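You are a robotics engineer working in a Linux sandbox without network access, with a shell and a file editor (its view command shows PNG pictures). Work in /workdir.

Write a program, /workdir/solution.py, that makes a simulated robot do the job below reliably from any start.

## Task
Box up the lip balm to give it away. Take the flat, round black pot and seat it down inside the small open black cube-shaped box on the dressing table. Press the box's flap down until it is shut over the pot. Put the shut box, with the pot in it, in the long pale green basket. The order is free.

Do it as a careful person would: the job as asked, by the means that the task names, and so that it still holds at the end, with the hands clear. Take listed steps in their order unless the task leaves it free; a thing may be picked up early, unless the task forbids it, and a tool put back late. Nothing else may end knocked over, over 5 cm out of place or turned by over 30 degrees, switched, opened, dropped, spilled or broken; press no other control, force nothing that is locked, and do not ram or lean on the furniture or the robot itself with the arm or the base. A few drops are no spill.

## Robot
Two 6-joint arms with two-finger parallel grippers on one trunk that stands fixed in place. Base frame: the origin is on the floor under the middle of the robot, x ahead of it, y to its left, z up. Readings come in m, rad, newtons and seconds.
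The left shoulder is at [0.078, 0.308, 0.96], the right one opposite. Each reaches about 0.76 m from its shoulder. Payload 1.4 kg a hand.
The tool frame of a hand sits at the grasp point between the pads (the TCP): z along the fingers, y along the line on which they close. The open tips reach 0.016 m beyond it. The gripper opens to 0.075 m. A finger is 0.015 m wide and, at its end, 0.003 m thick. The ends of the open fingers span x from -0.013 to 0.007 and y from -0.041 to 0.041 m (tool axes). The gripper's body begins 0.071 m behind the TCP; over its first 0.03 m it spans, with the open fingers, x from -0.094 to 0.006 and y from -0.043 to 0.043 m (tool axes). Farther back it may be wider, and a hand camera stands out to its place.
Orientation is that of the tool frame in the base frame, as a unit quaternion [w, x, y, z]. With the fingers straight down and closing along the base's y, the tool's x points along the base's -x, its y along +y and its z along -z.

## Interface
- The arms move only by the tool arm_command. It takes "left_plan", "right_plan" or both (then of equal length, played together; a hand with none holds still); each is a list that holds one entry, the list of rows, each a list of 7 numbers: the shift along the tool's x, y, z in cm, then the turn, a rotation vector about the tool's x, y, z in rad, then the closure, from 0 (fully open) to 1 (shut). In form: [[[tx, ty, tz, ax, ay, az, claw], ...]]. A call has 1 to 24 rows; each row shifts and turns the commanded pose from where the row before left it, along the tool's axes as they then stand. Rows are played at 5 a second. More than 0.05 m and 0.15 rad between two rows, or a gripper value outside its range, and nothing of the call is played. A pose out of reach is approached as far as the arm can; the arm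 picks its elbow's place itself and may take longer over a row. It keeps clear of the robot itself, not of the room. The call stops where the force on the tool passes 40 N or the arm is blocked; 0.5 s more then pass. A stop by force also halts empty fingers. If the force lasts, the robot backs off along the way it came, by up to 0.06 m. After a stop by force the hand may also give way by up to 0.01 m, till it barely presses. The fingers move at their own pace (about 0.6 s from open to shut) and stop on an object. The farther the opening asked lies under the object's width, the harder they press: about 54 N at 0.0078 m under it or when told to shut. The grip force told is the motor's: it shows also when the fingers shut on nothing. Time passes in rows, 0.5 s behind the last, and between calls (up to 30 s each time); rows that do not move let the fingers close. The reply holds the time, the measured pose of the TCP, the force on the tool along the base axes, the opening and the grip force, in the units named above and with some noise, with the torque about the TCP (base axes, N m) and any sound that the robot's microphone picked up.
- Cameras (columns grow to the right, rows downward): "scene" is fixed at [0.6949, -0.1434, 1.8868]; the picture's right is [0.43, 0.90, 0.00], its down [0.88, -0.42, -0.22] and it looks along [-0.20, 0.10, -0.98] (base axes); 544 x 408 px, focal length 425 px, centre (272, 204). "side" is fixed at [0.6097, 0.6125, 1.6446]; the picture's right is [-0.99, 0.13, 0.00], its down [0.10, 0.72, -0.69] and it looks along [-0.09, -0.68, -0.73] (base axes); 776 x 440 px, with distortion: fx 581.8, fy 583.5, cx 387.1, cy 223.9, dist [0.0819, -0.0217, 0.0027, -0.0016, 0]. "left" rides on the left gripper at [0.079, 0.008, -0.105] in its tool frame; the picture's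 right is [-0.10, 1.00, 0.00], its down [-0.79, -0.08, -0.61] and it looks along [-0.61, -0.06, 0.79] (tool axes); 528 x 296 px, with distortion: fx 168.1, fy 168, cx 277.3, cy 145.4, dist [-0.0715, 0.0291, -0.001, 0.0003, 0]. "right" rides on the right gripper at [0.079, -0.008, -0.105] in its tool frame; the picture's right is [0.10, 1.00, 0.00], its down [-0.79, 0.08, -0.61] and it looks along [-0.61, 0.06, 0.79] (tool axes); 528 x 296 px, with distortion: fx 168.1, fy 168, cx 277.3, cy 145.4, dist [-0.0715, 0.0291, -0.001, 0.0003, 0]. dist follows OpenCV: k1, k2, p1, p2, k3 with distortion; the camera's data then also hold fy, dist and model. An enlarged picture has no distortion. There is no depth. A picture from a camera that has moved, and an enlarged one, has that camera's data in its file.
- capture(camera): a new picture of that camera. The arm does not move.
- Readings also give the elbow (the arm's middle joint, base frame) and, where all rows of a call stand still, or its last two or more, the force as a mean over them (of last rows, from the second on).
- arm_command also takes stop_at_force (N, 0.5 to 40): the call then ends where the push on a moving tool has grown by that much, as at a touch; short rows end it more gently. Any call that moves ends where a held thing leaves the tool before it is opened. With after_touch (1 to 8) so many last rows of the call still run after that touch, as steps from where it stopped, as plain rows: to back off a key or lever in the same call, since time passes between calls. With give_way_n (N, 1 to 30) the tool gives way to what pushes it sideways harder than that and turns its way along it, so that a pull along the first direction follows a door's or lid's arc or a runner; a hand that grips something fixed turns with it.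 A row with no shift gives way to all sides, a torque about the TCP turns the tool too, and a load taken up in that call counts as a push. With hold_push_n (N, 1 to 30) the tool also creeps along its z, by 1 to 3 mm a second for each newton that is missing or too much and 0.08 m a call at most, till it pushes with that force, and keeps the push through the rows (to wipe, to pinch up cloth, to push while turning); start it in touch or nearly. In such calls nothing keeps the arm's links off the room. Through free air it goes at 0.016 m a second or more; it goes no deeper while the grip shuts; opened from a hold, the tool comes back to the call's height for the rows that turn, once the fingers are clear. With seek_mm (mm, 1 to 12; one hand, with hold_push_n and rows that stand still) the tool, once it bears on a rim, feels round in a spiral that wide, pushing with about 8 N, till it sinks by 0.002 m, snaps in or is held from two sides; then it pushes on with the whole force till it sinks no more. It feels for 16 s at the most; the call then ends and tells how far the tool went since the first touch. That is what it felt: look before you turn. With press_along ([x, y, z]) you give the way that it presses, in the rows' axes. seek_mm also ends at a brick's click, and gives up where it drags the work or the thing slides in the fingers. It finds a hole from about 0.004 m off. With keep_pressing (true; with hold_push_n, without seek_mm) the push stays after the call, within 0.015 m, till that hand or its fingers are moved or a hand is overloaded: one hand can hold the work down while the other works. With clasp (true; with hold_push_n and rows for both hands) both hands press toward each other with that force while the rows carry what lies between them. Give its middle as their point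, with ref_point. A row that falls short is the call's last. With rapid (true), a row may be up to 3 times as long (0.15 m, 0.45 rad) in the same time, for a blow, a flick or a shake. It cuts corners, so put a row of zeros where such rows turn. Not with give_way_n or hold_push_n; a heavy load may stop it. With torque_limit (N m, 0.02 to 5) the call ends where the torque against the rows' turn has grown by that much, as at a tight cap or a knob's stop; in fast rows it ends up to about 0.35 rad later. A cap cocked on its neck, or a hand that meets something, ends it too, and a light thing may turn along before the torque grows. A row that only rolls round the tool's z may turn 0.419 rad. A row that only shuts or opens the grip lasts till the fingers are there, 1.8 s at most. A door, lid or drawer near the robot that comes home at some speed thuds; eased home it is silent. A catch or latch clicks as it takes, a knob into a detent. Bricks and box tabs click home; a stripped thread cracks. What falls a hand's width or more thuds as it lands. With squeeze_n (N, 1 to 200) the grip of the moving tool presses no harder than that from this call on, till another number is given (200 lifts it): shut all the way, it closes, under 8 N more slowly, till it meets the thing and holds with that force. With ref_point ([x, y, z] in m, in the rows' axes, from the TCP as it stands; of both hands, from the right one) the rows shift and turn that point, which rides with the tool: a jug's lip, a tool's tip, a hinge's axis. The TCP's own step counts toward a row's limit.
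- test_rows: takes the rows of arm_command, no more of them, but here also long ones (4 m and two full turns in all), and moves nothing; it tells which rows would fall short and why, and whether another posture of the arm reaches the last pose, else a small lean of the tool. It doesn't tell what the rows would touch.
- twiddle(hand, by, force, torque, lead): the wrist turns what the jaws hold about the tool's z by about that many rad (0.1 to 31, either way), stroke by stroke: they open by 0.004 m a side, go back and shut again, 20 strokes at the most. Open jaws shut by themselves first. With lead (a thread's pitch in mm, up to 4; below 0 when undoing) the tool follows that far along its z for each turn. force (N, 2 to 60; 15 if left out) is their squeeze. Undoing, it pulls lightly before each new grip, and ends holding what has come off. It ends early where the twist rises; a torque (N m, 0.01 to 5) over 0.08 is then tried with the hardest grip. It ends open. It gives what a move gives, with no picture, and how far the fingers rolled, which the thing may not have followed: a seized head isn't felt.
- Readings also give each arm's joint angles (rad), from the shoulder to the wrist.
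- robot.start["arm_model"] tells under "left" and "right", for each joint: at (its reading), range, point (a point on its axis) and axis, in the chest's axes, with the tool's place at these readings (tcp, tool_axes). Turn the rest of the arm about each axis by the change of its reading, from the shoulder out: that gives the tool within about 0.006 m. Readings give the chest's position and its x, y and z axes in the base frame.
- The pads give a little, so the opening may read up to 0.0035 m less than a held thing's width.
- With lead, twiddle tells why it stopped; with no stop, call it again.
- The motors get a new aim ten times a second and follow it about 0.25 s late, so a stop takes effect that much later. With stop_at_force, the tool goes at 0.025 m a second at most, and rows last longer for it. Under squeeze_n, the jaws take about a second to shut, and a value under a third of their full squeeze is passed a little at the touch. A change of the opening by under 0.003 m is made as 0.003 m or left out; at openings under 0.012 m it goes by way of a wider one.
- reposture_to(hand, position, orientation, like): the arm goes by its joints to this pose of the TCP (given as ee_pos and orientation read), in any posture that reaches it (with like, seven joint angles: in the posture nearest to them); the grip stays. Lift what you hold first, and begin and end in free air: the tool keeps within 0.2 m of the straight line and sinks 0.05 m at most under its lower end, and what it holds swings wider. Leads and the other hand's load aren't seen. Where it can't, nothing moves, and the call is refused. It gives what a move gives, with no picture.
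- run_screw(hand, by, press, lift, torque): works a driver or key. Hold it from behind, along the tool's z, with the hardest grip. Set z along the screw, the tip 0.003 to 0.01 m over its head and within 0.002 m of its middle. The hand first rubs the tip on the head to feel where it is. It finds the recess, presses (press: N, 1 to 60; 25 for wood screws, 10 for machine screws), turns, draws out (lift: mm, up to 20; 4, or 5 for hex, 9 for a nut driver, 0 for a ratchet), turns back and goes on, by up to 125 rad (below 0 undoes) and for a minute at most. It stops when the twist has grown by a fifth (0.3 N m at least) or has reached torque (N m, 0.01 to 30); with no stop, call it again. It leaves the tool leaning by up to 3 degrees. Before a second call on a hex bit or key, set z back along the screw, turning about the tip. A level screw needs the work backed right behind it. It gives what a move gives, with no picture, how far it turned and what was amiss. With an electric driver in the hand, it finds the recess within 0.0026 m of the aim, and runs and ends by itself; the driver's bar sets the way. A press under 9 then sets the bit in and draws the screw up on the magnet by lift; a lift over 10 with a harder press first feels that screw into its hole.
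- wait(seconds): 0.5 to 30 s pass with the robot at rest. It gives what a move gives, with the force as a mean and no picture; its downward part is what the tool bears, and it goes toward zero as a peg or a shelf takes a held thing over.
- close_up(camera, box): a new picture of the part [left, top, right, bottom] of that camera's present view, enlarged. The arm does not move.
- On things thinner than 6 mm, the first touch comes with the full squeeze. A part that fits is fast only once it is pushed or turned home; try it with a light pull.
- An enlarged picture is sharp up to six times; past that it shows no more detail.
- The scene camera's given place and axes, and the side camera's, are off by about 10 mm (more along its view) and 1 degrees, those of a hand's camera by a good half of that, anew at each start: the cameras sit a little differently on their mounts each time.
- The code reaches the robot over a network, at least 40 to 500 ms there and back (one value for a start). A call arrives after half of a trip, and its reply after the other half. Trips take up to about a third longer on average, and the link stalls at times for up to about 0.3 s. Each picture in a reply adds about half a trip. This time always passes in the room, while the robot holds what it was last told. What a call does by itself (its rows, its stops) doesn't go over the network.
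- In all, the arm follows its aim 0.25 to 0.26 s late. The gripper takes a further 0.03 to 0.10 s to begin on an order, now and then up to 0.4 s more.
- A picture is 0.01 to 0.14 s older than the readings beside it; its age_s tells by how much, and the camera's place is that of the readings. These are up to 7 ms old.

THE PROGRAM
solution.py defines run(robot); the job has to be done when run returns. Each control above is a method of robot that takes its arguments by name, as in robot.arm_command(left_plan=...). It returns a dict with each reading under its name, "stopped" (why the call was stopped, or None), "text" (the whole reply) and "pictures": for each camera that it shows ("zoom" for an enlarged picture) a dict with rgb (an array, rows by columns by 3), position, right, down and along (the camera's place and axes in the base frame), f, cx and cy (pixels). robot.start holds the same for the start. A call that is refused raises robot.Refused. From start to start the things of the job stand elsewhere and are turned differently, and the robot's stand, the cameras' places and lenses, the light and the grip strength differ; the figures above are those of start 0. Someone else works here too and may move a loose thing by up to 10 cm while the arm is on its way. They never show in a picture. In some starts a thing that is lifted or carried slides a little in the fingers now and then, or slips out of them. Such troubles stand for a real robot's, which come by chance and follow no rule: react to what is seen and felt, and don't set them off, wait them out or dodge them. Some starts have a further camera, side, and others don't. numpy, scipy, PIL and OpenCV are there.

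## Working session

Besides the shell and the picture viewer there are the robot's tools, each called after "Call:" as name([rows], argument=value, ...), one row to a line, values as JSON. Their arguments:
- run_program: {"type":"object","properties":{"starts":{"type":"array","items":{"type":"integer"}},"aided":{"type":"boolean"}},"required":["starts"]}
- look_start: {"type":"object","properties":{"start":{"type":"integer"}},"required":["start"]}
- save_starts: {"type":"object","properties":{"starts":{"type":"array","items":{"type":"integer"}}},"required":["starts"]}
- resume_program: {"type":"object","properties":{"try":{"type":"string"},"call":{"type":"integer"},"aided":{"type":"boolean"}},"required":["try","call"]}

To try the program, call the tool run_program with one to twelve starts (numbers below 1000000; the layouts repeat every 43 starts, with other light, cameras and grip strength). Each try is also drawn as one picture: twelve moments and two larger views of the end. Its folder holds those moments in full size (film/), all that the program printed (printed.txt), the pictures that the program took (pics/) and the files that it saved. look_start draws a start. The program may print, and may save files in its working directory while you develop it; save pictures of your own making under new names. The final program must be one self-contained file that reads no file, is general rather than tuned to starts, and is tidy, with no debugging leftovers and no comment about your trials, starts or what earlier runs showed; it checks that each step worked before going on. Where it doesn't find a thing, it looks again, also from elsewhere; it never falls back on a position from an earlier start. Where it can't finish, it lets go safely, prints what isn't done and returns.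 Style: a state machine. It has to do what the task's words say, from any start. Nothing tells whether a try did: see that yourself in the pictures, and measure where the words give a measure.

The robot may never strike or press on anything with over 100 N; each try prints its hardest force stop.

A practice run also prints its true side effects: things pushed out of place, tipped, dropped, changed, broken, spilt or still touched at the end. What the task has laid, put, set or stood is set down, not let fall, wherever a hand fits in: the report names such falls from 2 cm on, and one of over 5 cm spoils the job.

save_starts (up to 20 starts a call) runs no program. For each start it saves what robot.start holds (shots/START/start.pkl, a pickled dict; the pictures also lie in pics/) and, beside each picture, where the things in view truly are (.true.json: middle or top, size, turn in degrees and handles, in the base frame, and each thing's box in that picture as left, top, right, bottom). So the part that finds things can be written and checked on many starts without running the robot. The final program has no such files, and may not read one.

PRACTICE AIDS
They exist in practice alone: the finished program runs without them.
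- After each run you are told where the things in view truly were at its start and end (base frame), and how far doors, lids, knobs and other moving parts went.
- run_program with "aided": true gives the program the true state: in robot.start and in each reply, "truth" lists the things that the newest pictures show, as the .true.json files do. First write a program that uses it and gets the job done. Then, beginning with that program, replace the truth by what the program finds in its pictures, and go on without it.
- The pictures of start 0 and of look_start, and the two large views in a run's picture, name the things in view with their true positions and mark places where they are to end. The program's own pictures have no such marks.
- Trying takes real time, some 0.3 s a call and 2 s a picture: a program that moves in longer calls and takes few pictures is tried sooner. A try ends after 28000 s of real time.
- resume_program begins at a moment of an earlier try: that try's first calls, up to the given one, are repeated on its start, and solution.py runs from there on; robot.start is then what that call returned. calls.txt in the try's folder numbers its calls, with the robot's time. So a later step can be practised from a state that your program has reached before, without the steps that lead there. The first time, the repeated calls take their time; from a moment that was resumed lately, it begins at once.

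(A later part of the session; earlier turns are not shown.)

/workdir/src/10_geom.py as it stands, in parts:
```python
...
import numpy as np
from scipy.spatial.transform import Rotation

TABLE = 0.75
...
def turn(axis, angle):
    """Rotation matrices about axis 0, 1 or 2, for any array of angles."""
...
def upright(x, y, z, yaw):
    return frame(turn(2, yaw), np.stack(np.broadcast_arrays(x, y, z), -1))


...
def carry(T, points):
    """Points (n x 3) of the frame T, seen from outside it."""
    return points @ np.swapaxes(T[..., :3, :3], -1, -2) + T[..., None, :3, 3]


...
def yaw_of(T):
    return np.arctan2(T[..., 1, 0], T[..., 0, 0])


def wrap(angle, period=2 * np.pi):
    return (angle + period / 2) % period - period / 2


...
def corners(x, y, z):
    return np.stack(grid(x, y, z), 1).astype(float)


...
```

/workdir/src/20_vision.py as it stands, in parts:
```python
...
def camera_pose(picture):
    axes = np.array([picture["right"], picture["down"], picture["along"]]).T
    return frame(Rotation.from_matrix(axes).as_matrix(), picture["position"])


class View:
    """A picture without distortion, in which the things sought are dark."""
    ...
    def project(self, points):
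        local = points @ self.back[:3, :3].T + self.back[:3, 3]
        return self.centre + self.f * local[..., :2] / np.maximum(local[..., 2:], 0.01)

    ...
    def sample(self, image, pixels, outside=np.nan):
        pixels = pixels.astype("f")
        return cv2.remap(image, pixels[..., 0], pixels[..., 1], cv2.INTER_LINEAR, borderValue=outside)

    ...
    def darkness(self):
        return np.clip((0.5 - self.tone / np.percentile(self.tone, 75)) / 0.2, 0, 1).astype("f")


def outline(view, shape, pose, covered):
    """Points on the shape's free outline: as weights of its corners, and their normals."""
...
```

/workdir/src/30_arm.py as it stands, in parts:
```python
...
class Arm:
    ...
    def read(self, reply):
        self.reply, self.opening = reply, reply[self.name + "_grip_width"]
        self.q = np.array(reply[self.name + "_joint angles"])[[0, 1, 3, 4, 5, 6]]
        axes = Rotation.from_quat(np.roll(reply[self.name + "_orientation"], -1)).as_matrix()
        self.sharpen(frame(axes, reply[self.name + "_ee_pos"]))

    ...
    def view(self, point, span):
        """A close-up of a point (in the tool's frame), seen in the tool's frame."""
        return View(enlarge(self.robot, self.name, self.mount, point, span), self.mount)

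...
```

View /tmp/a.png

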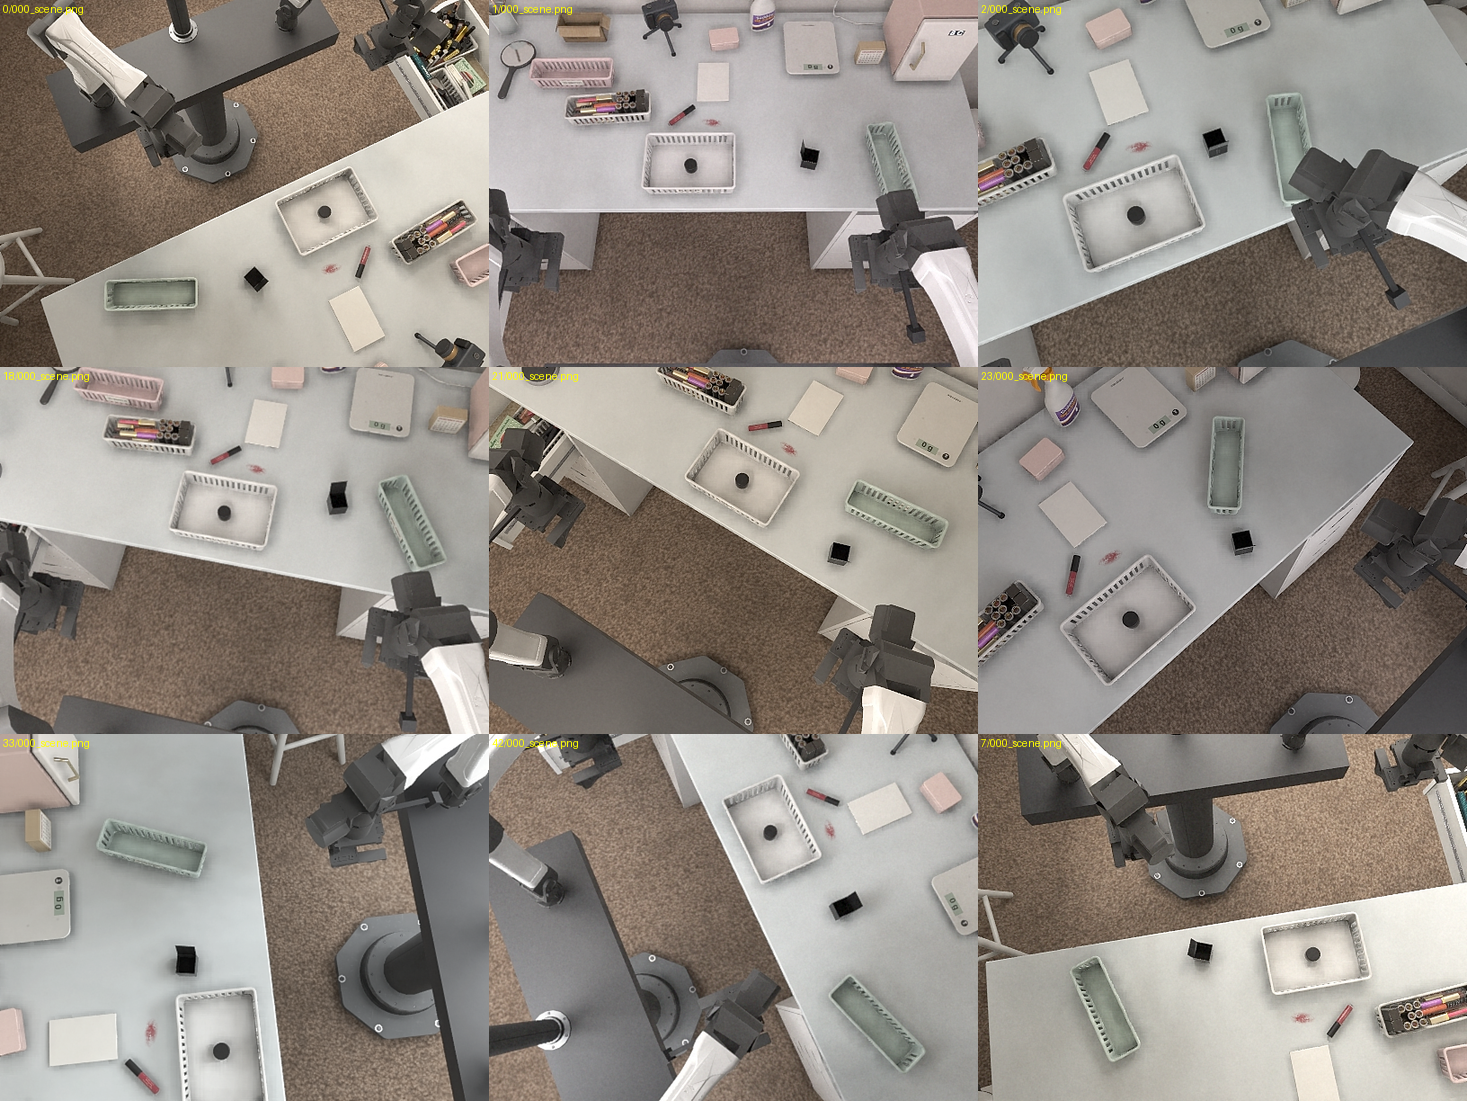

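```bash
cd /workdir && cat t_fit.py; ls runs; ls runs/006_start*/ | head -30; python3 -c "
import pickle,glob
for f in sorted(glob.glob('runs/006*/log.pkl'))[:2]:
    L=pickle.load(open(f,'rb')); print(f,len(L))
    for l in L:
        print(type(l), l[0] if isinstance(l,(tuple,list)) else list(l.keys())[:10])
"; python3 -c "
import pickle,numpy as np
P=np.array([pickle.load(open(f'shots/{s}/start.pkl','rb'))['pictures']['scene']['position'] for s in range(43)]); print(P.min(0),P.max(0))
s=pickle.load(open('shots/1/start.pkl','rb')); print(s.keys()); print({k:(v if k!='rgb' else v.shape) for k,v in s['pictures']['scene'].items()})
print([ (pickle.load(open(f'shots/{s}/start.pkl','rb'))['pictures']['scene']['rgb'].shape[:2], round(pickle.load(open(f'shots/{s}/start.pkl','rb'))['pictures']['scene']['f']), 'dist' in pickle.load(open(f'shots/{s}/start.pkl','rb'))['pictures']['scene']) for s in range(0,43,3)])
"
```

```text
exec(''.join(open('src/'+f).read() for f in ('10_geom.py','20_vision.py','30_arm.py')))
import pickle,time,glob
np.set_printoptions(precision=2,suppress=True,linewidth=200)
def draw(view,shape,pose,covered):
    im=(255*(view.rgb/255)**.6).astype('u1').copy()
    w,n=outline(view,shape,pose,covered); P=view.project(carry(pose,w@np.vstack([p.points for p in shape]))); o,c=find_edges(view,P,n,2.5)
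    for p,oo,cc in zip(P,o,c): cv2.circle(im,(int(p[0]+.5),int(p[1]+.5)),1,(0,255,0) if cc and abs(oo)<.9 else (255,0,0) if cc else (0,100,255),-1)
    return im
def mont(ims,fn,n=3):
    w=max(i.shape[1] for i in ims);h=max(i.shape[0] for i in ims); M=np.zeros((h*((len(ims)+n-1)//n),w*n,3),'u1')
    for i,im in enumerate(ims): M[h*(i//n):h*(i//n)+im.shape[0],w*(i%n):w*(i%n)+im.shape[1]]=im
    cv2.imwrite(fn,M[...,::-1])
class R: pass
if __name__=='__main__':
  ims=[]
  for f in sorted(glob.glob('runs/008_*/log.pkl')):
    st,log,jl=pickle.load(open(f,'rb')); rb=R(); rb.start=st
    for h in('left','right'):
        a=Arm(rb,h); cam,tag,r,s=[l for l in log if l[0]==h][0]; a.read(s); m0=a.mount.copy()
        rb.close_up=lambda **k:r
        t=time.time(); F=a.calibrate(); print(f,h,F.hits,'%.2f'%F.share,to_step(inverse(m0)@a.mount)*[1000,1000,1000,57,57,57],'%.2f'%(time.time()-t), np.abs(a.backward(a.forward(a.q))[0]-a.q).max(), (a.forward(a.q)[:3,3]-s[h+'_ee_pos'])*1000)
  for run in('006_start4','006_start13'):
    st,log,jl=pickle.load(open(f'runs/{run}/log.pkl','rb')); rb=R(); rb.start=st; arms={h:Arm(rb,h) for h in('left','right')}
    for k,(cam,tag,r,s) in enumerate(log):
        if tag not in('box','pot') or cam not in arms: continue
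        a=arms[cam]; a.read(s); T={t['name']:t for t in r['truth']}
        v=View(r['pictures']['zoom'],a.mount)
        if tag=='box': b=T['lip balm box']; M=upright(*b['centre'][:2],.75,np.radians(b['yaw']+90)); sh=box_shape
        else: M=upright(*T['lip balm pot']['centre'][:2],.752,0); sh=pot_shape
        cov=v.paint(gripper_shape(a.opening),12); t=time.time()
        sc,P=match(v,sh(FLAP_OPEN),inverse(a.pose)@M,cov,.03,(.9,.95,1,1.05,1.1))
        F=fit(v,sh,P,FLAP_OPEN,[.03]*3+[.07,.07,.15 if tag=='box' else 1e-4,.05],cov)
        if F is None: print('none'); continue
        pre=to_step(inverse(M)@a.pose@F.pose)
        M2,okk=a.learn(F,M,[.001,.001,0,0,0,.01 if tag=='box' else 10])
        print(run,k,cam,tag,'%.2f'%sc,F.hits,'%.2f'%F.share,'fl %.1f'%np.degrees(F.angle),pre*[1000,1000,1000,57,57,57],np.sqrt(np.diag(F.doubt))*[1000,1000,1000,57,57,57],okk,'%.2f'%(time.time()-t))
        ims.append(draw(v,sh(F.angle),F.pose,cov))
  mont(ims[:20],'v/a.png',4)
004_start3
005_start3
006_start13
006_start4
007_start0
007_start1
007_start18
007_start28
007_start8
007_start9
008_start0
008_start1
008_start18
008_start8
008_start9
009_start4
010_start36
010_start4
011_start17
011_start38
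012_start17
012_start38
012_start5
013_start5
runs/006_start13/:
calls.txt
film
film.png
log.pkl
pics
printed.txt
solution.py

runs/006_start4/:
calls.txt
film
film.png
log.pkl
pics
printed.txt
solution.py
runs/006_start13/log.pkl 3
<class 'dict'> ['stopped', 'text', 't', 'left_ee_pos', 'left_orientation', 'left_contact_force', 'left_moment', 'left_grip_width', 'left_finger_force', 'left_joint angles']
<class 'list'> ('scene', 'box', {'stopped': None, 'text': '5.73 times; it has an f, cx and cy of its own', '5.73 times; it has an f, cx and cy of its own': '', 'truth': [{'name': 'lip balm pot', 'centre': [0.63, 0.2, 0.764], 'size': [0.037, 0.037, 0.023], 'yaw': -90.0, 'tilt': 0, 'foot_top_z': [0.752, 0.775]}, {'name': 'lip balm box', 'centre': [0.554, 0.003, 0.77], 'size': [0.043, 0.043, 0.04], 'yaw': -51.0, 'tilt': 0, 'foot_top_z': [0.75, 0.79]}, {'name': 'lip balm box flap', 'centre': [0.574, 0.02, 0.813], 'handles': [[0.579, 0.023, 0.834]], 'moves': 'turns', 'axis': [-0.63, 0.77, 0.0], 'pivot': [0.571, 0.017, 0.792], 'now': 105.0, 'shut_open': [0.0, 170.0]}, {'name': 'give away basket', 'top': [0.573, -0.212, 0.752], 'size': [0.233, 0.061], 'yaw': 94.0}, {'name': 'give away basket', 'centre': [0.573, -0.212, 0.778], 'size': [0.255, 0.083, 0.056], 'yaw': 94.0, 'tilt': 0, 'foot_top_z': [0.75, 0.806], 'handles': [[0.583, -0.336, 0.804], [0.563, -0.088, 0.804]]}, {'name': 'slim liquid lipstick wand cap', 'centre': [0.26, 0.794, 0.652], 'size': [0.014, 0.014, 0.1], 'yaw': -9.0, 'tilt': 8, 'foot_top_z': [0.601, 0.703]}, {'name': 'slim liquid lipstick wand cap', 'centre': [0.242, 0.796, 0.651], 'size': [0.014, 0.014, 0.1], 'yaw': 17.0, 'tilt': 15, 'foot_top_z': [0.601, 0.702]}], 'pictures': {'zoom': {'position': array([0.5426, 0.0992, 1.8338]), 'right': array([-0.9826,  0.1858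,  0.    ]), 'down': array([ 0.1855,  0.9807, -0.062 ]), 'along': array([-0.0115, -0.0609, -0.9981]), 'f': 3065.7, 'cx': 360.8, 'cy': 287.0, 'age_s': 0.112, 'rgb': array([[[177, 192, 200],
        [162, 175, 183],
        [161, 175, 183],
        ...,
        [113, 104,  96],
        [118, 108,  99],
        [116, 108,  97]],

       [[163, 178, 184],
        [160, 175, 183],
        [160, 174, 181],
        ...,
        [112, 104,  95],
        [115, 107,  97],
        [117, 109, 100]],

       [[160, 177, 181],
        [157, 174, 180],
        [156, 171, 179],
        ...,
        [111, 104,  96],
        [114, 106,  98],
        [114, 106,  98]],

       ...,

       [[132, 147, 154],
        [134, 149, 156],
        [136, 150, 157],
        ...,
        [ 68,  61,  56],
        [ 67,  61,  55],
        [ 69,  63,  56]],

       [[135, 150, 158],
        [138, 153, 161],
        [141, 154, 162],
        ...,
        [ 72,  64,  58],
        [ 70,  63,  56],
        [ 69,  62,  56]],

       [[133, 148, 156],
        [134, 149, 157],
        [137, 150, 158],
        ...,
        [ 70,  63,  58],
        [ 71,  64,  57],
        [ 71,  62,  55]]], shape=(408, 544, 3), dtype=uint8)}}}, {'stopped': None, 'text': 't: 0.0\nleft_ee_pos: [0.26, 0.4666, 0.9799]\nleft_orientation: [-0.001, -0.002, 1.0, 0.005]\nleft_contact_force: [-0.2, 0.0, 0.0]\nleft_moment: [0.02, 0.02, -0.02]\nleft_grip_width: 0.0749\nleft_finger_force: 0.0\nleft_joint angles: [-0.593, 0.084, 0.0, 1.738, 1.314, 1.581, -0.59]\nleft_elbow: [0.0949, 0.3241, 1.2227]\nright_ee_pos: [0.3038, -0.1354, 0.9819]\nright_orientation: [0.0, -0.002, 1.0, 0.004]\nright_contact_force: [-0.1, 1.1, 0.3]\nright_moment: [0.05, -0.01, 0.02]\nright_grip_width: 0.0749\nright_finger_force: 0.0\nright_joint angles: [0.517, 0.223, 0.0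, 1.567, 1.346, 1.564, 0.513]\nright_elbow: [0.128, -0.2609, 1.2171]\nchest position: [0.0001, 0.0002, 0.9599]\nchest axes: [[1.0, -0.0002, 0.0], [0.0002, 1.0, 0.0], [0.0, 0.0, 1.0]]', 't': 0.0, 'left_ee_pos': [0.26, 0.4666, 0.9799], 'left_orientation': [-0.001, -0.002, 1.0, 0.005], 'left_contact_force': [-0.2, 0.0, 0.0], 'left_moment': [0.02, 0.02, -0.02], 'left_grip_width': 0.0749, 'left_finger_force': 0.0, 'left_joint angles': [-0.593, 0.084, 0.0, 1.738, 1.314, 1.581, -0.59], 'left_elbow': [0.0949, 0.3241, 1.2227], 'right_ee_pos': [0.3038, -0.1354, 0.9819], 'right_orientation': [0.0, -0.002, 1.0, 0.004], 'right_contact_force': [-0.1, 1.1, 0.3], 'right_moment': [0.05, -0.01, 0.02], 'right_grip_width': 0.0749, 'right_finger_force': 0.0, 'right_joint angles': [0.517, 0.223, 0.0, 1.567, 1.346, 1.564, 0.513], 'right_elbow': [0.128, -0.2609, 1.2171], 'chest position': [0.0001, 0.0002, 0.9599], 'chest axes': [[1.0, -0.0002, 0.0], [0.0002, 1.0, 0.0], [0.0, 0.0, 1.0]], 'truth': [{'name': 'lip balm pot', 'centre': [0.63, 0.2, 0.764], 'size': [0.037, 0.037, 0.023], 'yaw': -90.0, 'tilt': 0, 'foot_top_z': [0.752, 0.775]}, {'name': 'lip balm box', 'centre': [0.554, 0.003, 0.77], 'size': [0.043, 0.043, 0.04], 'yaw': -51.0, 'tilt': 0, 'foot_top_z': [0.75, 0.79]}, {'name': 'lip balm box flap', 'centre': [0.574, 0.02, 0.813], 'handles': [[0.579, 0.023, 0.834]], 'moves': 'turns', 'axis': [-0.63, 0.77, 0.0], 'pivot': [0.571, 0.017, 0.792], 'now': 105.0, 'shut_open': [0.0, 170.0]}, {'name': 'give away basket', 'top': [0.573, -0.212, 0.752], 'size': [0.233, 0.061], 'yaw': 94.0}, {'name': 'give away basket', 'centre': [0.573, -0.212, 0.778], 'size': [0.255, 0.083, 0.056], 'yaw': 94.0, 'tilt': 0, 'foot_top_z': [0.75, 0.806], 'handles': [[0.583, -0.336, 0.804], [0.563, -0.088, 0.804]]}, {'name':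 'slim liquid lipstick wand cap', 'centre': [0.26, 0.794, 0.652], 'size': [0.014, 0.014, 0.1], 'yaw': -9.0, 'tilt': 8, 'foot_top_z': [0.601, 0.703]}, {'name': 'slim liquid lipstick wand cap', 'centre': [0.242, 0.796, 0.651], 'size': [0.014, 0.014, 0.1], 'yaw': 17.0, 'tilt': 15, 'foot_top_z': [0.601, 0.702]}], 'pictures': {'scene': {'position': array([0.5426, 0.0992, 1.8338]), 'right': array([-0.9826,  0.1858,  0.    ]), 'down': array([ 0.1855,  0.9807, -0.062 ]), 'along': array([-0.0115, -0.0609, -0.9981]), 'f': 535.4, 'cx': 272.0, 'cy': 204.0, 'age_s': 0.128, 'rgb': array([[[162, 151, 151],
        [162, 153, 151],
        [154, 145, 143],
        ...,
        [ 76,  83,  90],
        [ 75,  81,  88],
        [ 72,  80,  85]],

       [[146, 137, 135],
        [148, 139, 138],
        [158, 149, 147],
        ...,
        [ 76,  82,  90],
        [ 75,  82,  89],
        [ 76,  82,  88]],

       [[145, 135, 134],
        [142, 132, 131],
        [148, 137, 136],
        ...,
        [ 72,  78,  87],
        [ 72,  79,  86],
        [ 75,  81,  89]],

       ...,

       [[156, 168, 178],
        [152, 167, 174],
        [157, 171, 178],
        ...,
        [149, 137, 124],
        [153, 141, 130],
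        [129, 118, 108]],

       [[154, 167, 175],
        [157, 170, 177],
        [158, 172, 179],
        ...,
        [149, 137, 125],
        [146, 134, 123],
        [134, 121, 111]],

       [[154, 169, 173],
        [158, 172, 176],
        [158, 172, 177],
        ...,
        [133, 119, 107],
        [126, 114, 100],
        [132, 117, 106]]], shape=(408, 544, 3), dtype=uint8)}, 'right': {'position': array([ 0.2248, -0.1446,  1.0868]), 'right': array([-0.1013,  0.9949,  0.0082]), 'down': array([0.7876, 0.0752, 0.6115]), 'along': array([ 0.6078,  0.0684, -0.7912]), 'f': 168.1, 'cx': 277.3, 'cy': 145.4, 'fy': 168.0, 'dist': array([-0.0715,  0.0291, -0.001 ,  0.0003,  0.    ]), 'model': 'radial', 'age_s': 0.032, 'rgb': array([[[175, 169, 164],
        [174, 170, 163],
        [175, 170, 165],
        ...,
        [135, 111,  94],
        [138, 115,  97],
        [137, 114,  97]],

       [[175, 170, 164],
        [174, 170, 164],
        [174, 170, 165],
        ...,
        [134, 111,  94],
        [135, 113,  94],
        [134, 112,  94]],

       [[173, 169, 163],
        [175, 170, 165],
        [175, 171, 165],
        ...,
        [133, 112,  94],
        [132, 110,  92],
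        [131, 108,  91]],

       ...,

       [[158, 152, 143],
        [156, 151, 142],
        [157, 152, 142],
        ...,
        [210, 203, 192],
        [212, 204, 193],
        [214, 206, 195]],

       [[156, 151, 143],
        [156, 151, 142],
        [156, 150, 141],
        ...,
        [211, 204, 193],
        [213, 204, 194],
        [213, 205, 194]],

       [[155, 150, 140],
        [158, 153, 144],
        [158, 152, 143],
        ...,
        [211, 203, 193],
        [211, 203, 192],
        [210, 201, 191]]], shape=(296, 528, 3), dtype=uint8)}, 'left': {'position': array([0.1805, 0.4725, 1.0845]), 'right': array([0.094 , 0.9956, 0.0098]), 'down': array([ 0.7892, -0.0805,  0.6088]), 'along': array([ 0.6069, -0.0495, -0.7933]), 'f': 168.1, 'cx': 277.3, 'cy': 145.4, 'fy': 168.0, 'dist': array([-0.0715,  0.0291, -0.001 ,  0.0003,  0.    ]), 'model': 'radial', 'age_s': 0.019, 'rgb': array([[[ 67,  66,  67],
        [ 70,  69,  68],
        [ 71,  68,  68],
        ...,
        [ 77,  63,  59],
        [ 86,  72,  67],
        [ 94,  82,  76]],

       [[ 68,  67,  67],
        [ 69,  67,  67],
        [ 69,  67,  67],
        ...,
        [ 59,  46,  40],
        [ 67,  52,  46],
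        [ 72,  58,  51]],

       [[ 69,  67,  67],
        [ 68,  66,  66],
        [ 69,  67,  67],
        ...,
        [ 50,  35,  29],
        [ 58,  42,  35],
        [ 63,  47,  39]],

       ...,

       [[173, 164, 154],
        [174, 164, 154],
        [174, 165, 154],
        ...,
        [172, 159, 147],
        [172, 160, 147],
        [171, 160, 147]],

       [[172, 164, 153],
        [173, 164, 153],
        [173, 164, 154],
        ...,
        [173, 160, 148],
        [173, 160, 148],
        [173, 160, 147]],

       [[172, 165, 154],
        [174, 165, 154],
        [174, 164, 154],
        ...,
        [173, 161, 147],
        [173, 159, 147],
        [172, 161, 146]]], shape=(296, 528, 3), dtype=uint8)}, 'side': {'position': array([0.4416, 0.8198, 1.4349]), 'right': array([-0.9985, -0.0555,  0.    ]), 'down': array([-0.0302,  0.5434, -0.8389]), 'along': array([ 0.0466, -0.8376, -0.5442]), 'f': 585.4, 'cx': 387.1, 'cy': 223.9, 'fy': 587.2, 'dist': array([ 0.0819, -0.0217,  0.0027, -0.0016,  0.    ]), 'model': 'radial', 'age_s': 0.112, 'rgb': array([[[189, 187, 182],
        [187, 184, 181],
        [189, 187, 183],
        ...,
        [132, 126, 119],
        [131, 124, 116],
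        [127, 121, 112]],

       [[191, 190, 185],
        [189, 186, 182],
        [188, 186, 182],
        ...,
        [131, 124, 116],
        [129, 123, 115],
        [129, 123, 116]],

       [[188, 187, 182],
        [187, 185, 180],
        [187, 186, 181],
        ...,
        [129, 123, 113],
        [126, 120, 112],
        [128, 123, 115]],

       ...,

       [[174, 180, 177],
        [173, 177, 175],
        [176, 180, 178],
        ...,
        [111, 115, 116],
        [112, 116, 119],
        [112, 116, 119]],

       [[175, 179, 178],
        [174, 178, 177],
        [177, 182, 180],
        ...,
        [113, 116, 119],
        [114, 116, 119],
        [115, 118, 121]],

       [[176, 180, 179],
        [178, 182, 181],
        [175, 180, 180],
        ...,
        [112, 115, 118],
        [115, 115, 119],
        [117, 118, 119]]], shape=(440, 776, 3), dtype=uint8)}}, 'arm_model': {'left': {'at': [-0.59359, 0.08395, 0.0, 1.73835, 1.31441, 1.5804, -0.59044], 'range': [[-2.58309, 3.01942], [-1.53589, 2.05949], [0.0, 0.0], [0.03491, 3.05433], [-1.53589, 1.53589], [0.03491, 3.10669], [-2.05949, 2.05949]], 'point': [[0.06, 0.3, -0.0409], [0.0766, 0.3112, 0.0], [0.0766, 0.3112, 0.0], [0.0949, 0.3236, 0.2631], [0.304, 0.4646, 0.2602], [0.337, 0.487, 0.1864], [0.3043, 0.4653, 0.1509]], 'axis': [[0.0, 0.0, -1.0], [-0.5594, 0.8289, 0.0], [0.0, 0.0, 0.0], [-0.5594, 0.8289, 0.0], [-0.5594, 0.8289, 0.0], [0.8289, 0.5594, 0.005], [0.0013, -0.0108, 0.9999]], 'slides': [False, False, False, False, False, False, False], 'tcp': [0.2601, 0.4665, 0.02], 'tool_axes': [[-1.0, -0.0033, 0.0012], [-0.0033, 0.9999, 0.0108], [-0.0013, 0.0108, -0.9999]]}, 'right': {'at': [0.51644, 0.22358, 0.0, 1.56818, 1.34547, 1.56347, 0.51295], 'range': [[-2.58309, 3.01942], [-1.53589, 2.05949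], [0.0, 0.0], [0.03491, 3.05433], [-1.53589, 1.53589], [0.03491, 3.10669], [-2.05949, 2.05949]], 'point': [[0.06, -0.3, -0.0409], [0.0774, -0.2901, 0.0], [0.0774, -0.2901, 0.0], [0.1283, -0.2612, 0.2574], [0.3476, -0.1367, 0.2623], [0.3822, -0.117, 0.1885], [0.3479, -0.1362, 0.153]], 'axis': [[0.0, 0.0, 1.0], [-0.4938, 0.8696, 0.0], [0.0, 0.0, 0.0], [-0.4938, 0.8696, 0.0], [-0.4938, 0.8696, 0.0], [-0.8696, -0.4938, -0.0044], [0.0002, 0.0086, -1.0]], 'slides': [False, False, False, False, False, False, False], 'tcp': [0.3039, -0.1353, 0.022], 'tool_axes': [[-1.0, -0.0035, -0.0002], [-0.0035, 1.0, 0.0086], [0.0002, 0.0086, -1.0]]}}})
<class 'list'> ('left', array([0.20316396, 0.39130223, 1.74210791, 0.13608688, 1.60760819,
       0.0309077 ]), array([0.202, 0.38 , 1.738, 0.147, 1.606, 0.024]), (array([0.5656, 0.2011, 0.9416]), array([[-0.62969113,  0.15887042,  0.76042703],
       [ 0.10458392,  0.98729061, -0.11966395],
       [-0.76977353,  0.00417712, -0.63830343]])), (array([0.56594127, 0.20063461, 0.9359141 ]), array([[-6.35071462e-01,  1.54480711e-01,  7.56848696e-01],
       [ 9.92982872e-02,  9.87995805e-01, -1.18339090e-01],
       [-7.66044443e-01, -7.96116069e-17, -6.42787610e-01]])), [-0.9, 1.4, 1.1])
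runs/006_start4/log.pkl 3
<class 'dict'> ['stopped', 'text', 't', 'left_ee_pos', 'left_orientation', 'left_contact_force', 'left_moment', 'left_grip_width', 'left_finger_force', 'left_joint angles']
<class 'list'> ('scene', 'box', {'stopped': None, 'text': '7.16 times; it has an f, cx and cy of its own', '7.16 times; it has an f, cx and cy of its own': '', 'truth': [{'name': 'lip balm pot', 'centre': [0.63, 0.25, 0.764], 'size': [0.037, 0.037, 0.023], 'yaw': -90.0, 'tilt': 0, 'foot_top_z': [0.752, 0.775]}, {'name': 'lip balm box', 'centre': [0.557, 0.004, 0.77], 'size': [0.043, 0.043, 0.04], 'yaw': -114.0, 'tilt': 0, 'foot_top_z': [0.75, 0.79]}, {'name': 'lip balm box flap', 'centre': [0.581, -0.007, 0.813], 'handles': [[0.586, -0.009, 0.834]], 'moves': 'turns', 'axis': [0.41, 0.91, 0.0], 'pivot': [0.577, -0.005, 0.792], 'now': 105.0, 'shut_open': [0.0, 170.0]}, {'name': 'give away basket', 'top': [0.714, -0.15, 0.752], 'size': [0.233, 0.061], 'yaw': 131.0}, {'name': 'give away basket', 'centre': [0.714, -0.15, 0.778], 'size': [0.255, 0.083, 0.056], 'yaw': 131.0, 'tilt': 0, 'foot_top_z': [0.75, 0.806], 'handles': [[0.795, -0.244, 0.804], [0.632, -0.056, 0.804]]}], 'pictures': {'zoom': {'position': array([ 0.7555, -0.1864,  1.7922]), 'right': array([0.6915, 0.7224, 0.    ]), 'down': array([ 0.6934, -0.6637, -0.2807]), 'along': array([-0.2028,  0.1941, -0.9598]), 'f': 3042.6, 'cx': 272.0, 'cy': 150.3, 'age_s': 0.063, 'rgb': array([[[ 45,  36,  30],
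        [ 47,  37,  31],
        [ 50,  40,  32],
        ...,
        [ 52,  49,  45],
        [ 65,  63,  60],
        [ 69,  67,  64]],

       [[ 48,  41,  33],
        [ 49,  39,  33],
        [ 50,  40,  33],
        ...,
        [ 90,  85,  82],
        [ 58,  54,  51],
        [ 66,  63,  59]],

       [[ 49,  40,  33],
        [ 47,  38,  31],
        [ 46,  36,  30],
        ...,
        [154, 148, 144],
        [ 88,  83,  79],
        [ 47,  43,  40]],

       ...,

       [[180, 181, 177],
        [181, 182, 178],
        [178, 179, 175],
        ...,
        [181, 181, 175],
        [182, 181, 177],
        [178, 177, 174]],

       [[178, 179, 174],
        [179, 179, 175],
        [177, 176, 173],
        ...,
        [180, 180, 175],
        [181, 180, 175],
        [178, 178, 173]],

       [[177, 177, 173],
        [177, 178, 173],
        [178, 177, 173],
        ...,
        [177, 178, 173],
        [178, 177, 173],
        [178, 178, 173]]], shape=(408, 544, 3), dtype=uint8)}}}, {'stopped': None, 'text': 't: 0.0\nleft_ee_pos: [0.2567, 0.4721, 0.9782]\nleft_orientation: [-0.001, -0.003, 1.0, 0.005]\nleft_contact_force: [-0.1, -0.7, 0.2]\nleft_moment: [-0.03, 0.0, 0.01]\nleft_grip_width: 0.0749\nleft_finger_force: 0.0\nleft_joint angles: [-0.616, 0.086, 0.0, 1.744, 1.307, 1.581, -0.611]\nleft_elbow: [0.0951, 0.3251, 1.223]\nright_ee_pos: [0.3196, -0.1, 0.9824]\nright_orientation: [0.003, 0.0, 1.0, -0.001]\nright_contact_force: [0.7, 0.2, 0.5]\nright_moment: [-0.02, -0.03, 0.02]\nright_grip_width: 0.0749\nright_finger_force: 0.1\nright_joint angles: [0.585, 0.349, 0.0, 1.403, 1.384, 1.576, 0.586]\nright_elbow: [0.152, -0.2391, 1.2081]\nchest position: [-0.0001, -0.0001, 0.9598]\nchest axes: [[1.0, -0.0002, 0.0], [0.0002, 1.0, 0.0], [0.0, 0.0, 1.0]]', 't':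 0.0, 'left_ee_pos': [0.2567, 0.4721, 0.9782], 'left_orientation': [-0.001, -0.003, 1.0, 0.005], 'left_contact_force': [-0.1, -0.7, 0.2], 'left_moment': [-0.03, 0.0, 0.01], 'left_grip_width': 0.0749, 'left_finger_force': 0.0, 'left_joint angles': [-0.616, 0.086, 0.0, 1.744, 1.307, 1.581, -0.611], 'left_elbow': [0.0951, 0.3251, 1.223], 'right_ee_pos': [0.3196, -0.1, 0.9824], 'right_orientation': [0.003, 0.0, 1.0, -0.001], 'right_contact_force': [0.7, 0.2, 0.5], 'right_moment': [-0.02, -0.03, 0.02], 'right_grip_width': 0.0749, 'right_finger_force': 0.1, 'right_joint angles': [0.585, 0.349, 0.0, 1.403, 1.384, 1.576, 0.586], 'right_elbow': [0.152, -0.2391, 1.2081], 'chest position': [-0.0001, -0.0001, 0.9598], 'chest axes': [[1.0, -0.0002, 0.0], [0.0002, 1.0, 0.0], [0.0, 0.0, 1.0]], 'truth': [{'name': 'lip balm pot', 'centre': [0.63, 0.25, 0.764], 'size': [0.037, 0.037, 0.023], 'yaw': -90.0, 'tilt': 0, 'foot_top_z': [0.752, 0.775]}, {'name': 'lip balm box', 'centre': [0.557, 0.004, 0.77], 'size': [0.043, 0.043, 0.04], 'yaw': -114.0, 'tilt': 0, 'foot_top_z': [0.75, 0.79]}, {'name': 'lip balm box flap', 'centre': [0.581, -0.007, 0.813], 'handles': [[0.586, -0.009, 0.834]], 'moves': 'turns', 'axis': [0.41, 0.91, 0.0], 'pivot': [0.577, -0.005, 0.792], 'now': 105.0, 'shut_open': [0.0, 170.0]}, {'name': 'give away basket', 'top': [0.714, -0.15, 0.752], 'size': [0.233, 0.061], 'yaw': 131.0}, {'name': 'give away basket', 'centre': [0.714, -0.15, 0.778], 'size': [0.255, 0.083, 0.056], 'yaw': 131.0, 'tilt': 0, 'foot_top_z': [0.75, 0.806], 'handles': [[0.795, -0.244, 0.804], [0.632, -0.056, 0.804]]}], 'pictures': {'scene': {'position': array([ 0.7555, -0.1864,  1.7922]), 'right': array([0.6915, 0.7224, 0.    ]), 'down': array([ 0.6934, -0.6637, -0.2807]), 'along': array([-0.2028,  0.1941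, -0.9598]), 'f': 425.1, 'cx': 272.0, 'cy': 204.0, 'age_s': 0.083, 'rgb': array([[[ 68,  57,  45],
        [ 71,  59,  49],
        [ 69,  55,  47],
        ...,
        [188, 188, 184],
        [186, 185, 181],
        [188, 187, 183]],

       [[ 69,  56,  45],
        [ 67,  53,  44],
        [ 60,  48,  39],
        ...,
        [186, 185, 182],
        [186, 186, 184],
        [187, 186, 183]],

       [[ 65,  52,  43],
        [ 62,  49,  40],
        [ 59,  47,  39],
        ...,
        [186, 186, 183],
        [187, 187, 184],
        [189, 189, 184]],

       ...,

       [[125, 122, 115],
        [118, 114, 109],
        [109, 105,  99],
        ...,
        [153, 146, 139],
        [153, 148, 140],
        [153, 146, 140]],

       [[125, 122, 115],
        [115, 112, 105],
        [104, 100,  93],
        ...,
        [153, 148, 140],
        [154, 147, 140],
        [155, 147, 140]],

       [[130, 127, 120],
        [110, 108, 101],
        [ 97,  93,  86],
        ...,
        [153, 146, 140],
        [155, 148, 142],
        [155, 148, 142]]], shape=(408, 544, 3), dtype=uint8)}, 'right': {'position': array([ 0.2391, -0.1076,  1.0868]), 'right': array([-0.0962,  0.9954, -0.0016]), 'down': array([0.7825, 0.0766, 0.6179]), 'along': array([ 0.6153,  0.0582, -0.7862]), 'f': 168.1, 'cx': 277.3, 'cy': 145.4, 'fy': 168.0, 'dist': array([-0.0715,  0.0291, -0.001 ,  0.0003,  0.    ]), 'model': 'radial', 'age_s': 0.046, 'rgb': array([[[141, 138, 131],
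        [141, 139, 130],
        [144, 141, 131],
        ...,
        [121, 101,  84],
        [129, 108,  91],
        [131, 110,  91]],

       [[139, 134, 128],
        [141, 137, 128],
        [143, 139, 130],
        ...,
        [119,  99,  81],
        [122, 102,  85],
        [124, 103,  86]],

       [[138, 133, 126],
        [142, 137, 128],
        [142, 137, 129],
        ...,
        [118,  97,  79],
        [120,  99,  81],
        [123, 102,  85]],

       ...,

       [[123, 117, 108],
        [122, 116, 107],
        [122, 114, 107],
        ...,
        [173, 167, 157],
        [170, 164, 155],
        [171, 164, 156]],

       [[122, 116, 109],
        [124, 118, 110],
        [124, 117, 108],
        ...,
        [173, 167, 156],
        [170, 163, 153],
        [171, 163, 153]],

       [[123, 117, 107],
        [126, 118, 111],
        [124, 117, 110],
        ...,
        [172, 165, 155],
        [170, 164, 153],
        [173, 164, 155]]], shape=(296, 528, 3), dtype=uint8)}, 'left': {'position': array([0.1776, 0.4787, 1.0828]), 'right': array([0.0933, 0.9956, 0.0113]), 'down': array([ 0.7882, -0.0808,  0.6102]), 'along': array([ 0.6085, -0.048 , -0.7922]), 'f': 168.1, 'cx': 277.3, 'cy': 145.4, 'fy': 168.0, 'dist': array([-0.0715,  0.0291, -0.001 ,  0.0003,  0.    ]), 'model': 'radial', 'age_s': 0.033, 'rgb': array([[[ 41,  42,  43],
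        [ 43,  43,  45],
        [ 43,  43,  44],
        ...,
        [  9,   8,   8],
        [  8,   8,   8],
        [  6,   6,   6]],

       [[ 42,  42,  43],
        [ 41,  41,  42],
        [ 43,  42,  44],
        ...,
        [  8,   7,   7],
        [  8,   7,   7],
        [  9,   9,   8]],

       [[ 42,  41,  42],
        [ 40,  40,  41],
        [ 43,  42,  43],
        ...,
        [  7,   6,   6],
        [  8,   7,   7],
        [ 11,  10,  10]],

       ...,

       [[ 96,  92,  87],
        [ 97,  92,  88],
        [ 96,  91,  88],
        ...,
        [227, 225, 227],
        [225, 224, 227],
        [227, 226, 228]],

       [[ 96,  94,  88],
        [ 98,  94,  89],
        [ 97,  92,  88],
        ...,
        [226, 224, 226],
        [225, 224, 226],
        [226, 225, 228]],

       [[ 98,  95,  90],
        [ 99,  95,  90],
        [ 97,  93,  88],
        ...,
        [224, 221, 223],
        [225, 224, 226],
        [225, 224, 227]]], shape=(296, 528, 3), dtype=uint8)}, 'side': {'position': array([0.2111, 0.5351, 1.7001]), 'right': array([-0.8418, -0.5398,  0.    ]), 'down': array([-0.4183,  0.6524, -0.6319]), 'along': array([ 0.3411, -0.532 , -0.775 ]), 'f': 585.4, 'cx': 387.1, 'cy': 223.9, 'fy': 587.2, 'dist': array([ 0.0819, -0.0217,  0.0027, -0.0016,  0.    ]), 'model': 'radial', 'age_s': 0.119, 'rgb': array([[[173, 158, 146],
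        [173, 159, 147],
        [171, 157, 145],
        ...,
        [111,  99,  90],
        [112, 100,  89],
        [111, 100,  88]],

       [[172, 156, 145],
        [172, 157, 145],
        [171, 157, 145],
        ...,
        [111, 100,  90],
        [112, 100,  89],
        [111, 100,  89]],

       [[173, 157, 146],
        [171, 157, 146],
        [171, 157, 146],
        ...,
        [111,  98,  89],
        [111,  98,  88],
        [112, 100,  89]],

       ...,

       [[105,  95,  88],
        [106,  96,  90],
        [106,  95,  89],
        ...,
        [ 90,  79,  73],
        [ 74,  59,  51],
        [ 74,  58,  47]],

       [[105,  95,  89],
        [111, 101,  94],
        [111, 102,  94],
        ...,
        [ 99,  90,  83],
        [ 81,  68,  57],
        [ 82,  68,  54]],

       [[107,  96,  92],
        [111, 101,  95],
        [115, 104,  97],
        ...,
        [111, 102,  95],
        [ 84,  70,  61],
        [ 83,  67,  55]]], shape=(440, 776, 3), dtype=uint8)}}, 'arm_model': {'left': {'at': [-0.6154, 0.0857, 0.0, 1.74306, 1.3076, 1.58109, -0.61034], 'range': [[-2.58309, 3.01942], [-1.53589, 2.05949], [0.0, 0.0], [0.03491, 3.05433], [-1.53589, 1.53589], [0.03491, 3.10669], [-2.05949, 2.05949]], 'point': [[0.06, 0.3, -0.0409], [0.0763, 0.3115, 0.0], [0.0763, 0.3115, 0.0], [0.0948, 0.3246, 0.263], [0.3008, 0.4702, 0.2585], [0.3333, 0.4932, 0.1847], [0.301, 0.4708, 0.1492]], 'axis': [[0.0, 0.0, -1.0], [-0.5772, 0.8166, 0.0], [0.0, 0.0, 0.0], [-0.5772, 0.8166, 0.0], [-0.5772, 0.8166, 0.0], [0.8166, 0.5772, 0.0051], [0.0018, -0.0113, 0.9999]], 'slides': [False, False, False, False, False, False, False], 'tcp': [0.2567, 0.4721, 0.0183], 'tool_axes': [[-1.0, -0.0049, 0.0017], [-0.0049, 0.9999, 0.0113], [-0.0018, 0.0113, -0.9999]]}, 'right':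 {'at': [0.58538, 0.34907, 0.0, 1.40272, 1.3844, 1.57586, 0.58556], 'range': [[-2.58309, 3.01942], [-1.53589, 2.05949], [0.0, 0.0], [0.03491, 3.05433], [-1.53589, 1.53589], [0.03491, 3.10669], [-2.05949, 2.05949]], 'point': [[0.06, -0.3, -0.0409], [0.0767, -0.2889, 0.0], [0.0767, -0.2889, 0.0], [0.1519, -0.2391, 0.2481], [0.3618, -0.0999, 0.263], [0.3951, -0.0779, 0.1893], [0.3624, -0.0998, 0.1537]], 'axis': [[0.0, 0.0, 1.0], [-0.5525, 0.8335, 0.0], [0.0, 0.0, 0.0], [-0.5525, 0.8335, 0.0], [-0.5525, 0.8335, 0.0], [-0.8335, -0.5525, -0.0056], [0.0074, -0.0011, -1.0]], 'slides': [False, False, False, False, False, False, False], 'tcp': [0.3194, -0.0999, 0.0224], 'tool_axes': [[-1.0, 0.0003, -0.0074], [0.0003, 1.0, -0.0011], [0.0074, -0.0011, -1.0]]}}})
<class 'list'> ('left', array([0.10498943, 0.36503442, 1.77915623, 0.12505766, 1.59842006,
       0.02318704]), array([0.101, 0.356, 1.772, 0.134, 1.592, 0.017]), (array([0.5664, 0.2514, 0.9417]), array([[-6.34872191e-01,  7.24435653e-02,  7.69213385e-01],
       [ 4.68837187e-02,  9.97372016e-01, -5.52356686e-02],
       [-7.71193373e-01,  9.95994024e-04, -6.36600180e-01]])), (array([0.56590171, 0.25028293, 0.9359141 ]), array([[-6.41261340e-01,  6.88714136e-02,  7.64225505e-01],
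       [ 4.42696913e-02,  9.97625545e-01, -5.27585637e-02],
       [-7.66044443e-01, -2.15624807e-17, -6.42787610e-01]])), [0.4, 1.0, 2.1])
[ 0.1262 -0.3309  1.7741] [0.8373 0.4496 2.1817]
dict_keys(['stopped', 'text', 't', 'left_ee_pos', 'left_orientation', 'left_contact_force', 'left_moment', 'left_grip_width', 'left_finger_force', 'left_joint angles', 'left_elbow', 'right_ee_pos', 'right_orientation', 'right_contact_force', 'right_moment', 'right_grip_width', 'right_finger_force', 'right_joint angles', 'right_elbow', 'chest position', 'chest axes', 'pictures', 'arm_model'])
{'position': array([0.1549, 0.0245, 1.8219]), 'right': array([ 0.0017, -1.    ,  0.    ]), 'down': array([-0.9132, -0.0016, -0.4075]), 'along': array([ 4.075e-01,  7.000e-04, -9.132e-01]), 'f': 459.4, 'cx': 272.0, 'cy': 204.0, 'age_s': 0.015, 'rgb': (408, 544, 3)}
[((408, 544), 425, False), ((408, 544), 335, False), ((408, 544), 465, False), ((408, 544), 497, False), ((408, 544), 479, False), ((408, 544), 520, False), ((408, 544), 488, False), ((408, 544), 475, False), ((408, 544), 363, False), ((408, 544), 522, False), ((408, 544), 512, False), ((408, 544), 560, False), ((408, 544), 558, False), ((408, 544), 517, False), ((408, 544), 485, False)]
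```

```bash
cd /workdir && cat > src/40_survey.py <<'EOF'


# -------------------------------------------------------------------- survey

CELL, MAP_LOW, MAP_HIGH = 0.004, np.array([0.3, -0.7]), np.array([1.0, 0.6])
CELLS = np.stack(np.meshgrid(*map(np.arange, MAP_LOW, MAP_HIGH, [CELL] * 2), indexing="ij"), -1)


def from_above(view, image, z):
    """A picture laid out on the map's cells at the level z."""
    return view.sample(image, view.project(np.dstack([CELLS, np.full(CELLS.shape[:2], z)])), 0)


def patches(mask):
    """The outlines of a mask's patches, the largest first."""
    found = cv2.findContours(mask.astype("u1"), cv2.RETR_EXTERNAL, cv2.CHAIN_APPROX_NONE)[0]
    return sorted((outline[:, 0] for outline in found), key=cv2.contourArea, reverse=True)


def distances(mask):
    """Each cell's distance from a mask, below 0 inside it."""
    outside, inside = (cv2.distanceTransform(m.astype("u1"), cv2.DIST_L2, 5) for m in (mask == 0, mask != 0))
    return np.where(mask, 0.5 - inside, np.minimum(outside, 200) - 0.5) * CELL


def look_up(field, points):
    """A field over the map's cells, read at any points."""
    cells = np.moveaxis((points[..., :2] - MAP_LOW) / CELL, -1, 0)
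    return map_coordinates(field, cells, order=1, mode="nearest")


def roughness(view):
    """How fast the brightness changes, against what grain and soft shadows make."""
    level = np.log(cv2.GaussianBlur(view.tone, (0, 0), 0.9) + 8)
    change = np.hypot(*np.gradient(level))
    return change / (0.012 + 2.5 * np.median(change[view.tone > np.percentile(view.tone, 60)]))


def table_top(view):
    """The cells that the table covers: the hull of the largest plain, light patch."""
    plain = from_above(view, ((roughness(view) < 1) & (view.darkness() == 0)).astype("f"), TABLE) > 0.5
    plain = cv2.morphologyEx(plain.astype("u1"), cv2.MORPH_OPEN, np.ones((7, 7)))
    return cv2.fillConvexPoly(np.zeros_like(plain), cv2.convexHull(patches(plain)[0]), 1)


def greenness(view, blur):
    """How much greener each pixel is than the light ones mostly are."""
    red, green, blue = np.log(cv2.GaussianBlur(view.rgb.astype("f"), (0, 0), blur) + 8).transpose(2, 0, 1)
    tint = green - 0.65 * red - 0.35 * blue
    return (tint - np.median(tint[view.tone > np.percentile(view.tone, 60)])) * (view.darkness() < 0.5)


def find_basket(view, top):
    """The green basket: the long rectangle that is greener than what lies around it."""
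    tint = np.clip(from_above(view, greenness(view, 1.2), TABLE + 0.04), -0.02, 0.06) * top
    offsets = np.stack(np.meshgrid(*[np.arange(-40, 41) * CELL] * 2, indexing="ij"), -1)
    best = 0.02, None
    for yaw in np.radians(np.arange(0, 180, 3)):
        beyond = (abs(offsets @ turn(2, yaw)[:2, :2]) - BASKET_HALF).max(-1)
        inside, around = beyond < 0, (beyond > 0) & (beyond < 0.02)
        scores = cv2.filter2D(tint, -1, inside / inside.sum() - around / around.sum())
        if scores.max() > best[0]:
            best = scores.max(), upright(*CELLS.reshape(-1, 2)[scores.argmax()], TABLE, yaw)
    return best


def dark_spots(view, top):
    """Places on the table where something small and black stands."""
    dark = from_above(view, view.darkness(), TABLE + 0.025) > 0.7
    for patch in patches(cv2.morphologyEx(dark.astype("u1"), cv2.MORPH_OPEN, np.ones((5, 5)))):
        middle, size, _ = cv2.minAreaRect(patch)
        if 0.022 < min(size) * CELL and max(size) * CELL < 0.11 and top[round(middle[1]), round(middle[0])]:
            yield np.r_[MAP_LOW + CELL * np.array(middle[::-1]), TABLE]
EOF
sed -i 's/^GREEN_HALF, WHITE_HALF = .*/BASKET_HALF = np.array([0.1275, 0.0415])/; s/^from scipy.spatial.transform import Rotation/from scipy.ndimage import map_coordinates\nfrom scipy.spatial.transform import Rotation/' src/10_geom.py
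cat > t_survey.py <<'EOF'
exec(''.join(open('src/'+f).read() for f in ('10_geom.py','20_vision.py','30_arm.py','40_survey.py')))
import pickle,time,sys
from lay import L
np.set_printoptions(precision=0,suppress=True,linewidth=200)
ims=[]
for s in range(43):
    p=pickle.load(open(f'shots/{s}/start.pkl','rb'))['pictures']['scene']; v=View(p,camera_pose(p)); t=time.time()
    top=table_top(v); sc,B=find_basket(v,top); sp=list(dark_spots(v,top)); l=L[s]
    db=[np.linalg.norm(x[:2]-l['box'][:2]) for x in sp]; dp=[np.linalg.norm(x[:2]-l['pot'][:2]) for x in sp]
    off=sp[np.argmin(dp)][:2]-l['pot'][:2]
    edge=[CELLS[top[:,j].argmax(),0,0]-(l['pot'][0]-.12)-off[0] for j in(120,175,200)]
    print(s,'%.3f'%sc,(B[:2,3]-l['bask']-off)*1000,'%.0f'%np.degrees(wrap(yaw_of(B)-np.radians(l['byaw']),np.pi)),'n',len(sp),'box %.0f'%(min(db)*1000),'off',off*1000,'edge',np.array(edge)*1000,'%.2f'%(time.time()-t))
    im=from_above(v,v.rgb,TABLE+.028).copy(); r=from_above(v,roughness(v),TABLE+.028)>1
    im[r&(top>0)]=(255,0,0); im[top==0]//=2
    for x in sp: cv2.circle(im,tuple(int(c) for c in((x[:2]-MAP_LOW)/CELL)[::-1]),10,(0,0,255),1)
    c=carry(B,corners([-.1275,.1275],[-.0415,.0415],[0]))[[0,1,3,2],:2]; cv2.polylines(im,[((c-MAP_LOW)/CELL)[:,::-1].astype('i4')],True,(0,255,0))
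    im=im[::-1,::-1].copy(); cv2.putText(im,str(s),(3,14),0,.5,(255,255,0)); ims.append(im)
M=np.vstack([np.hstack((ims+[ims[0]*0]*5)[k:k+6]) for k in range(0,43,6)]); cv2.imwrite('/tmp/a.png',M[...,::-1])
EOF
python3 t_survey.py
```

```text
0 0.039 [-91. 267.] 0 n 1 box 23 off [ 102. -276.] edge [-88. -84.  24.] 0.25
1 0.033 [ -5. 332.] 2 n 1 box 6 off [  22. -344.] edge [-18. -18. 110.] 0.24
2 0.036 [-90. 219.] -5 n 1 box 9 off [ 100. -214.] edge [-96. -96. -72.] 0.24
3 0.041 [ 6. -1.] 1 n 2 box 12 off [-6.  2.] edge [ 4.  4. 20.] 0.24
4 0.045 [ 68. 248.] 1 n 1 box 8 off [ -74. -254.] edge [72. 72. 72.] 0.23
5 0.042 [-62. 279.] 0 n 1 box 16 off [  76. -282.] edge [-66. -62. -34.] 0.24Traceback (most recent call last):
  File "/workdir/t_survey.py", line 10, in <module>
    off=sp[np.argmin(dp)][:2]-l['pot'][:2]
           ~~~~~~~~~^^^^
    return _wrapfunc(a, 'argmin', axis=axis, out=out, **kwds)
    return _wrapit(obj, method, *args, **kwds)
    result = getattr(arr, method)(*args, **kwds)
ValueError: attempt to get argmin of an empty sequence
```

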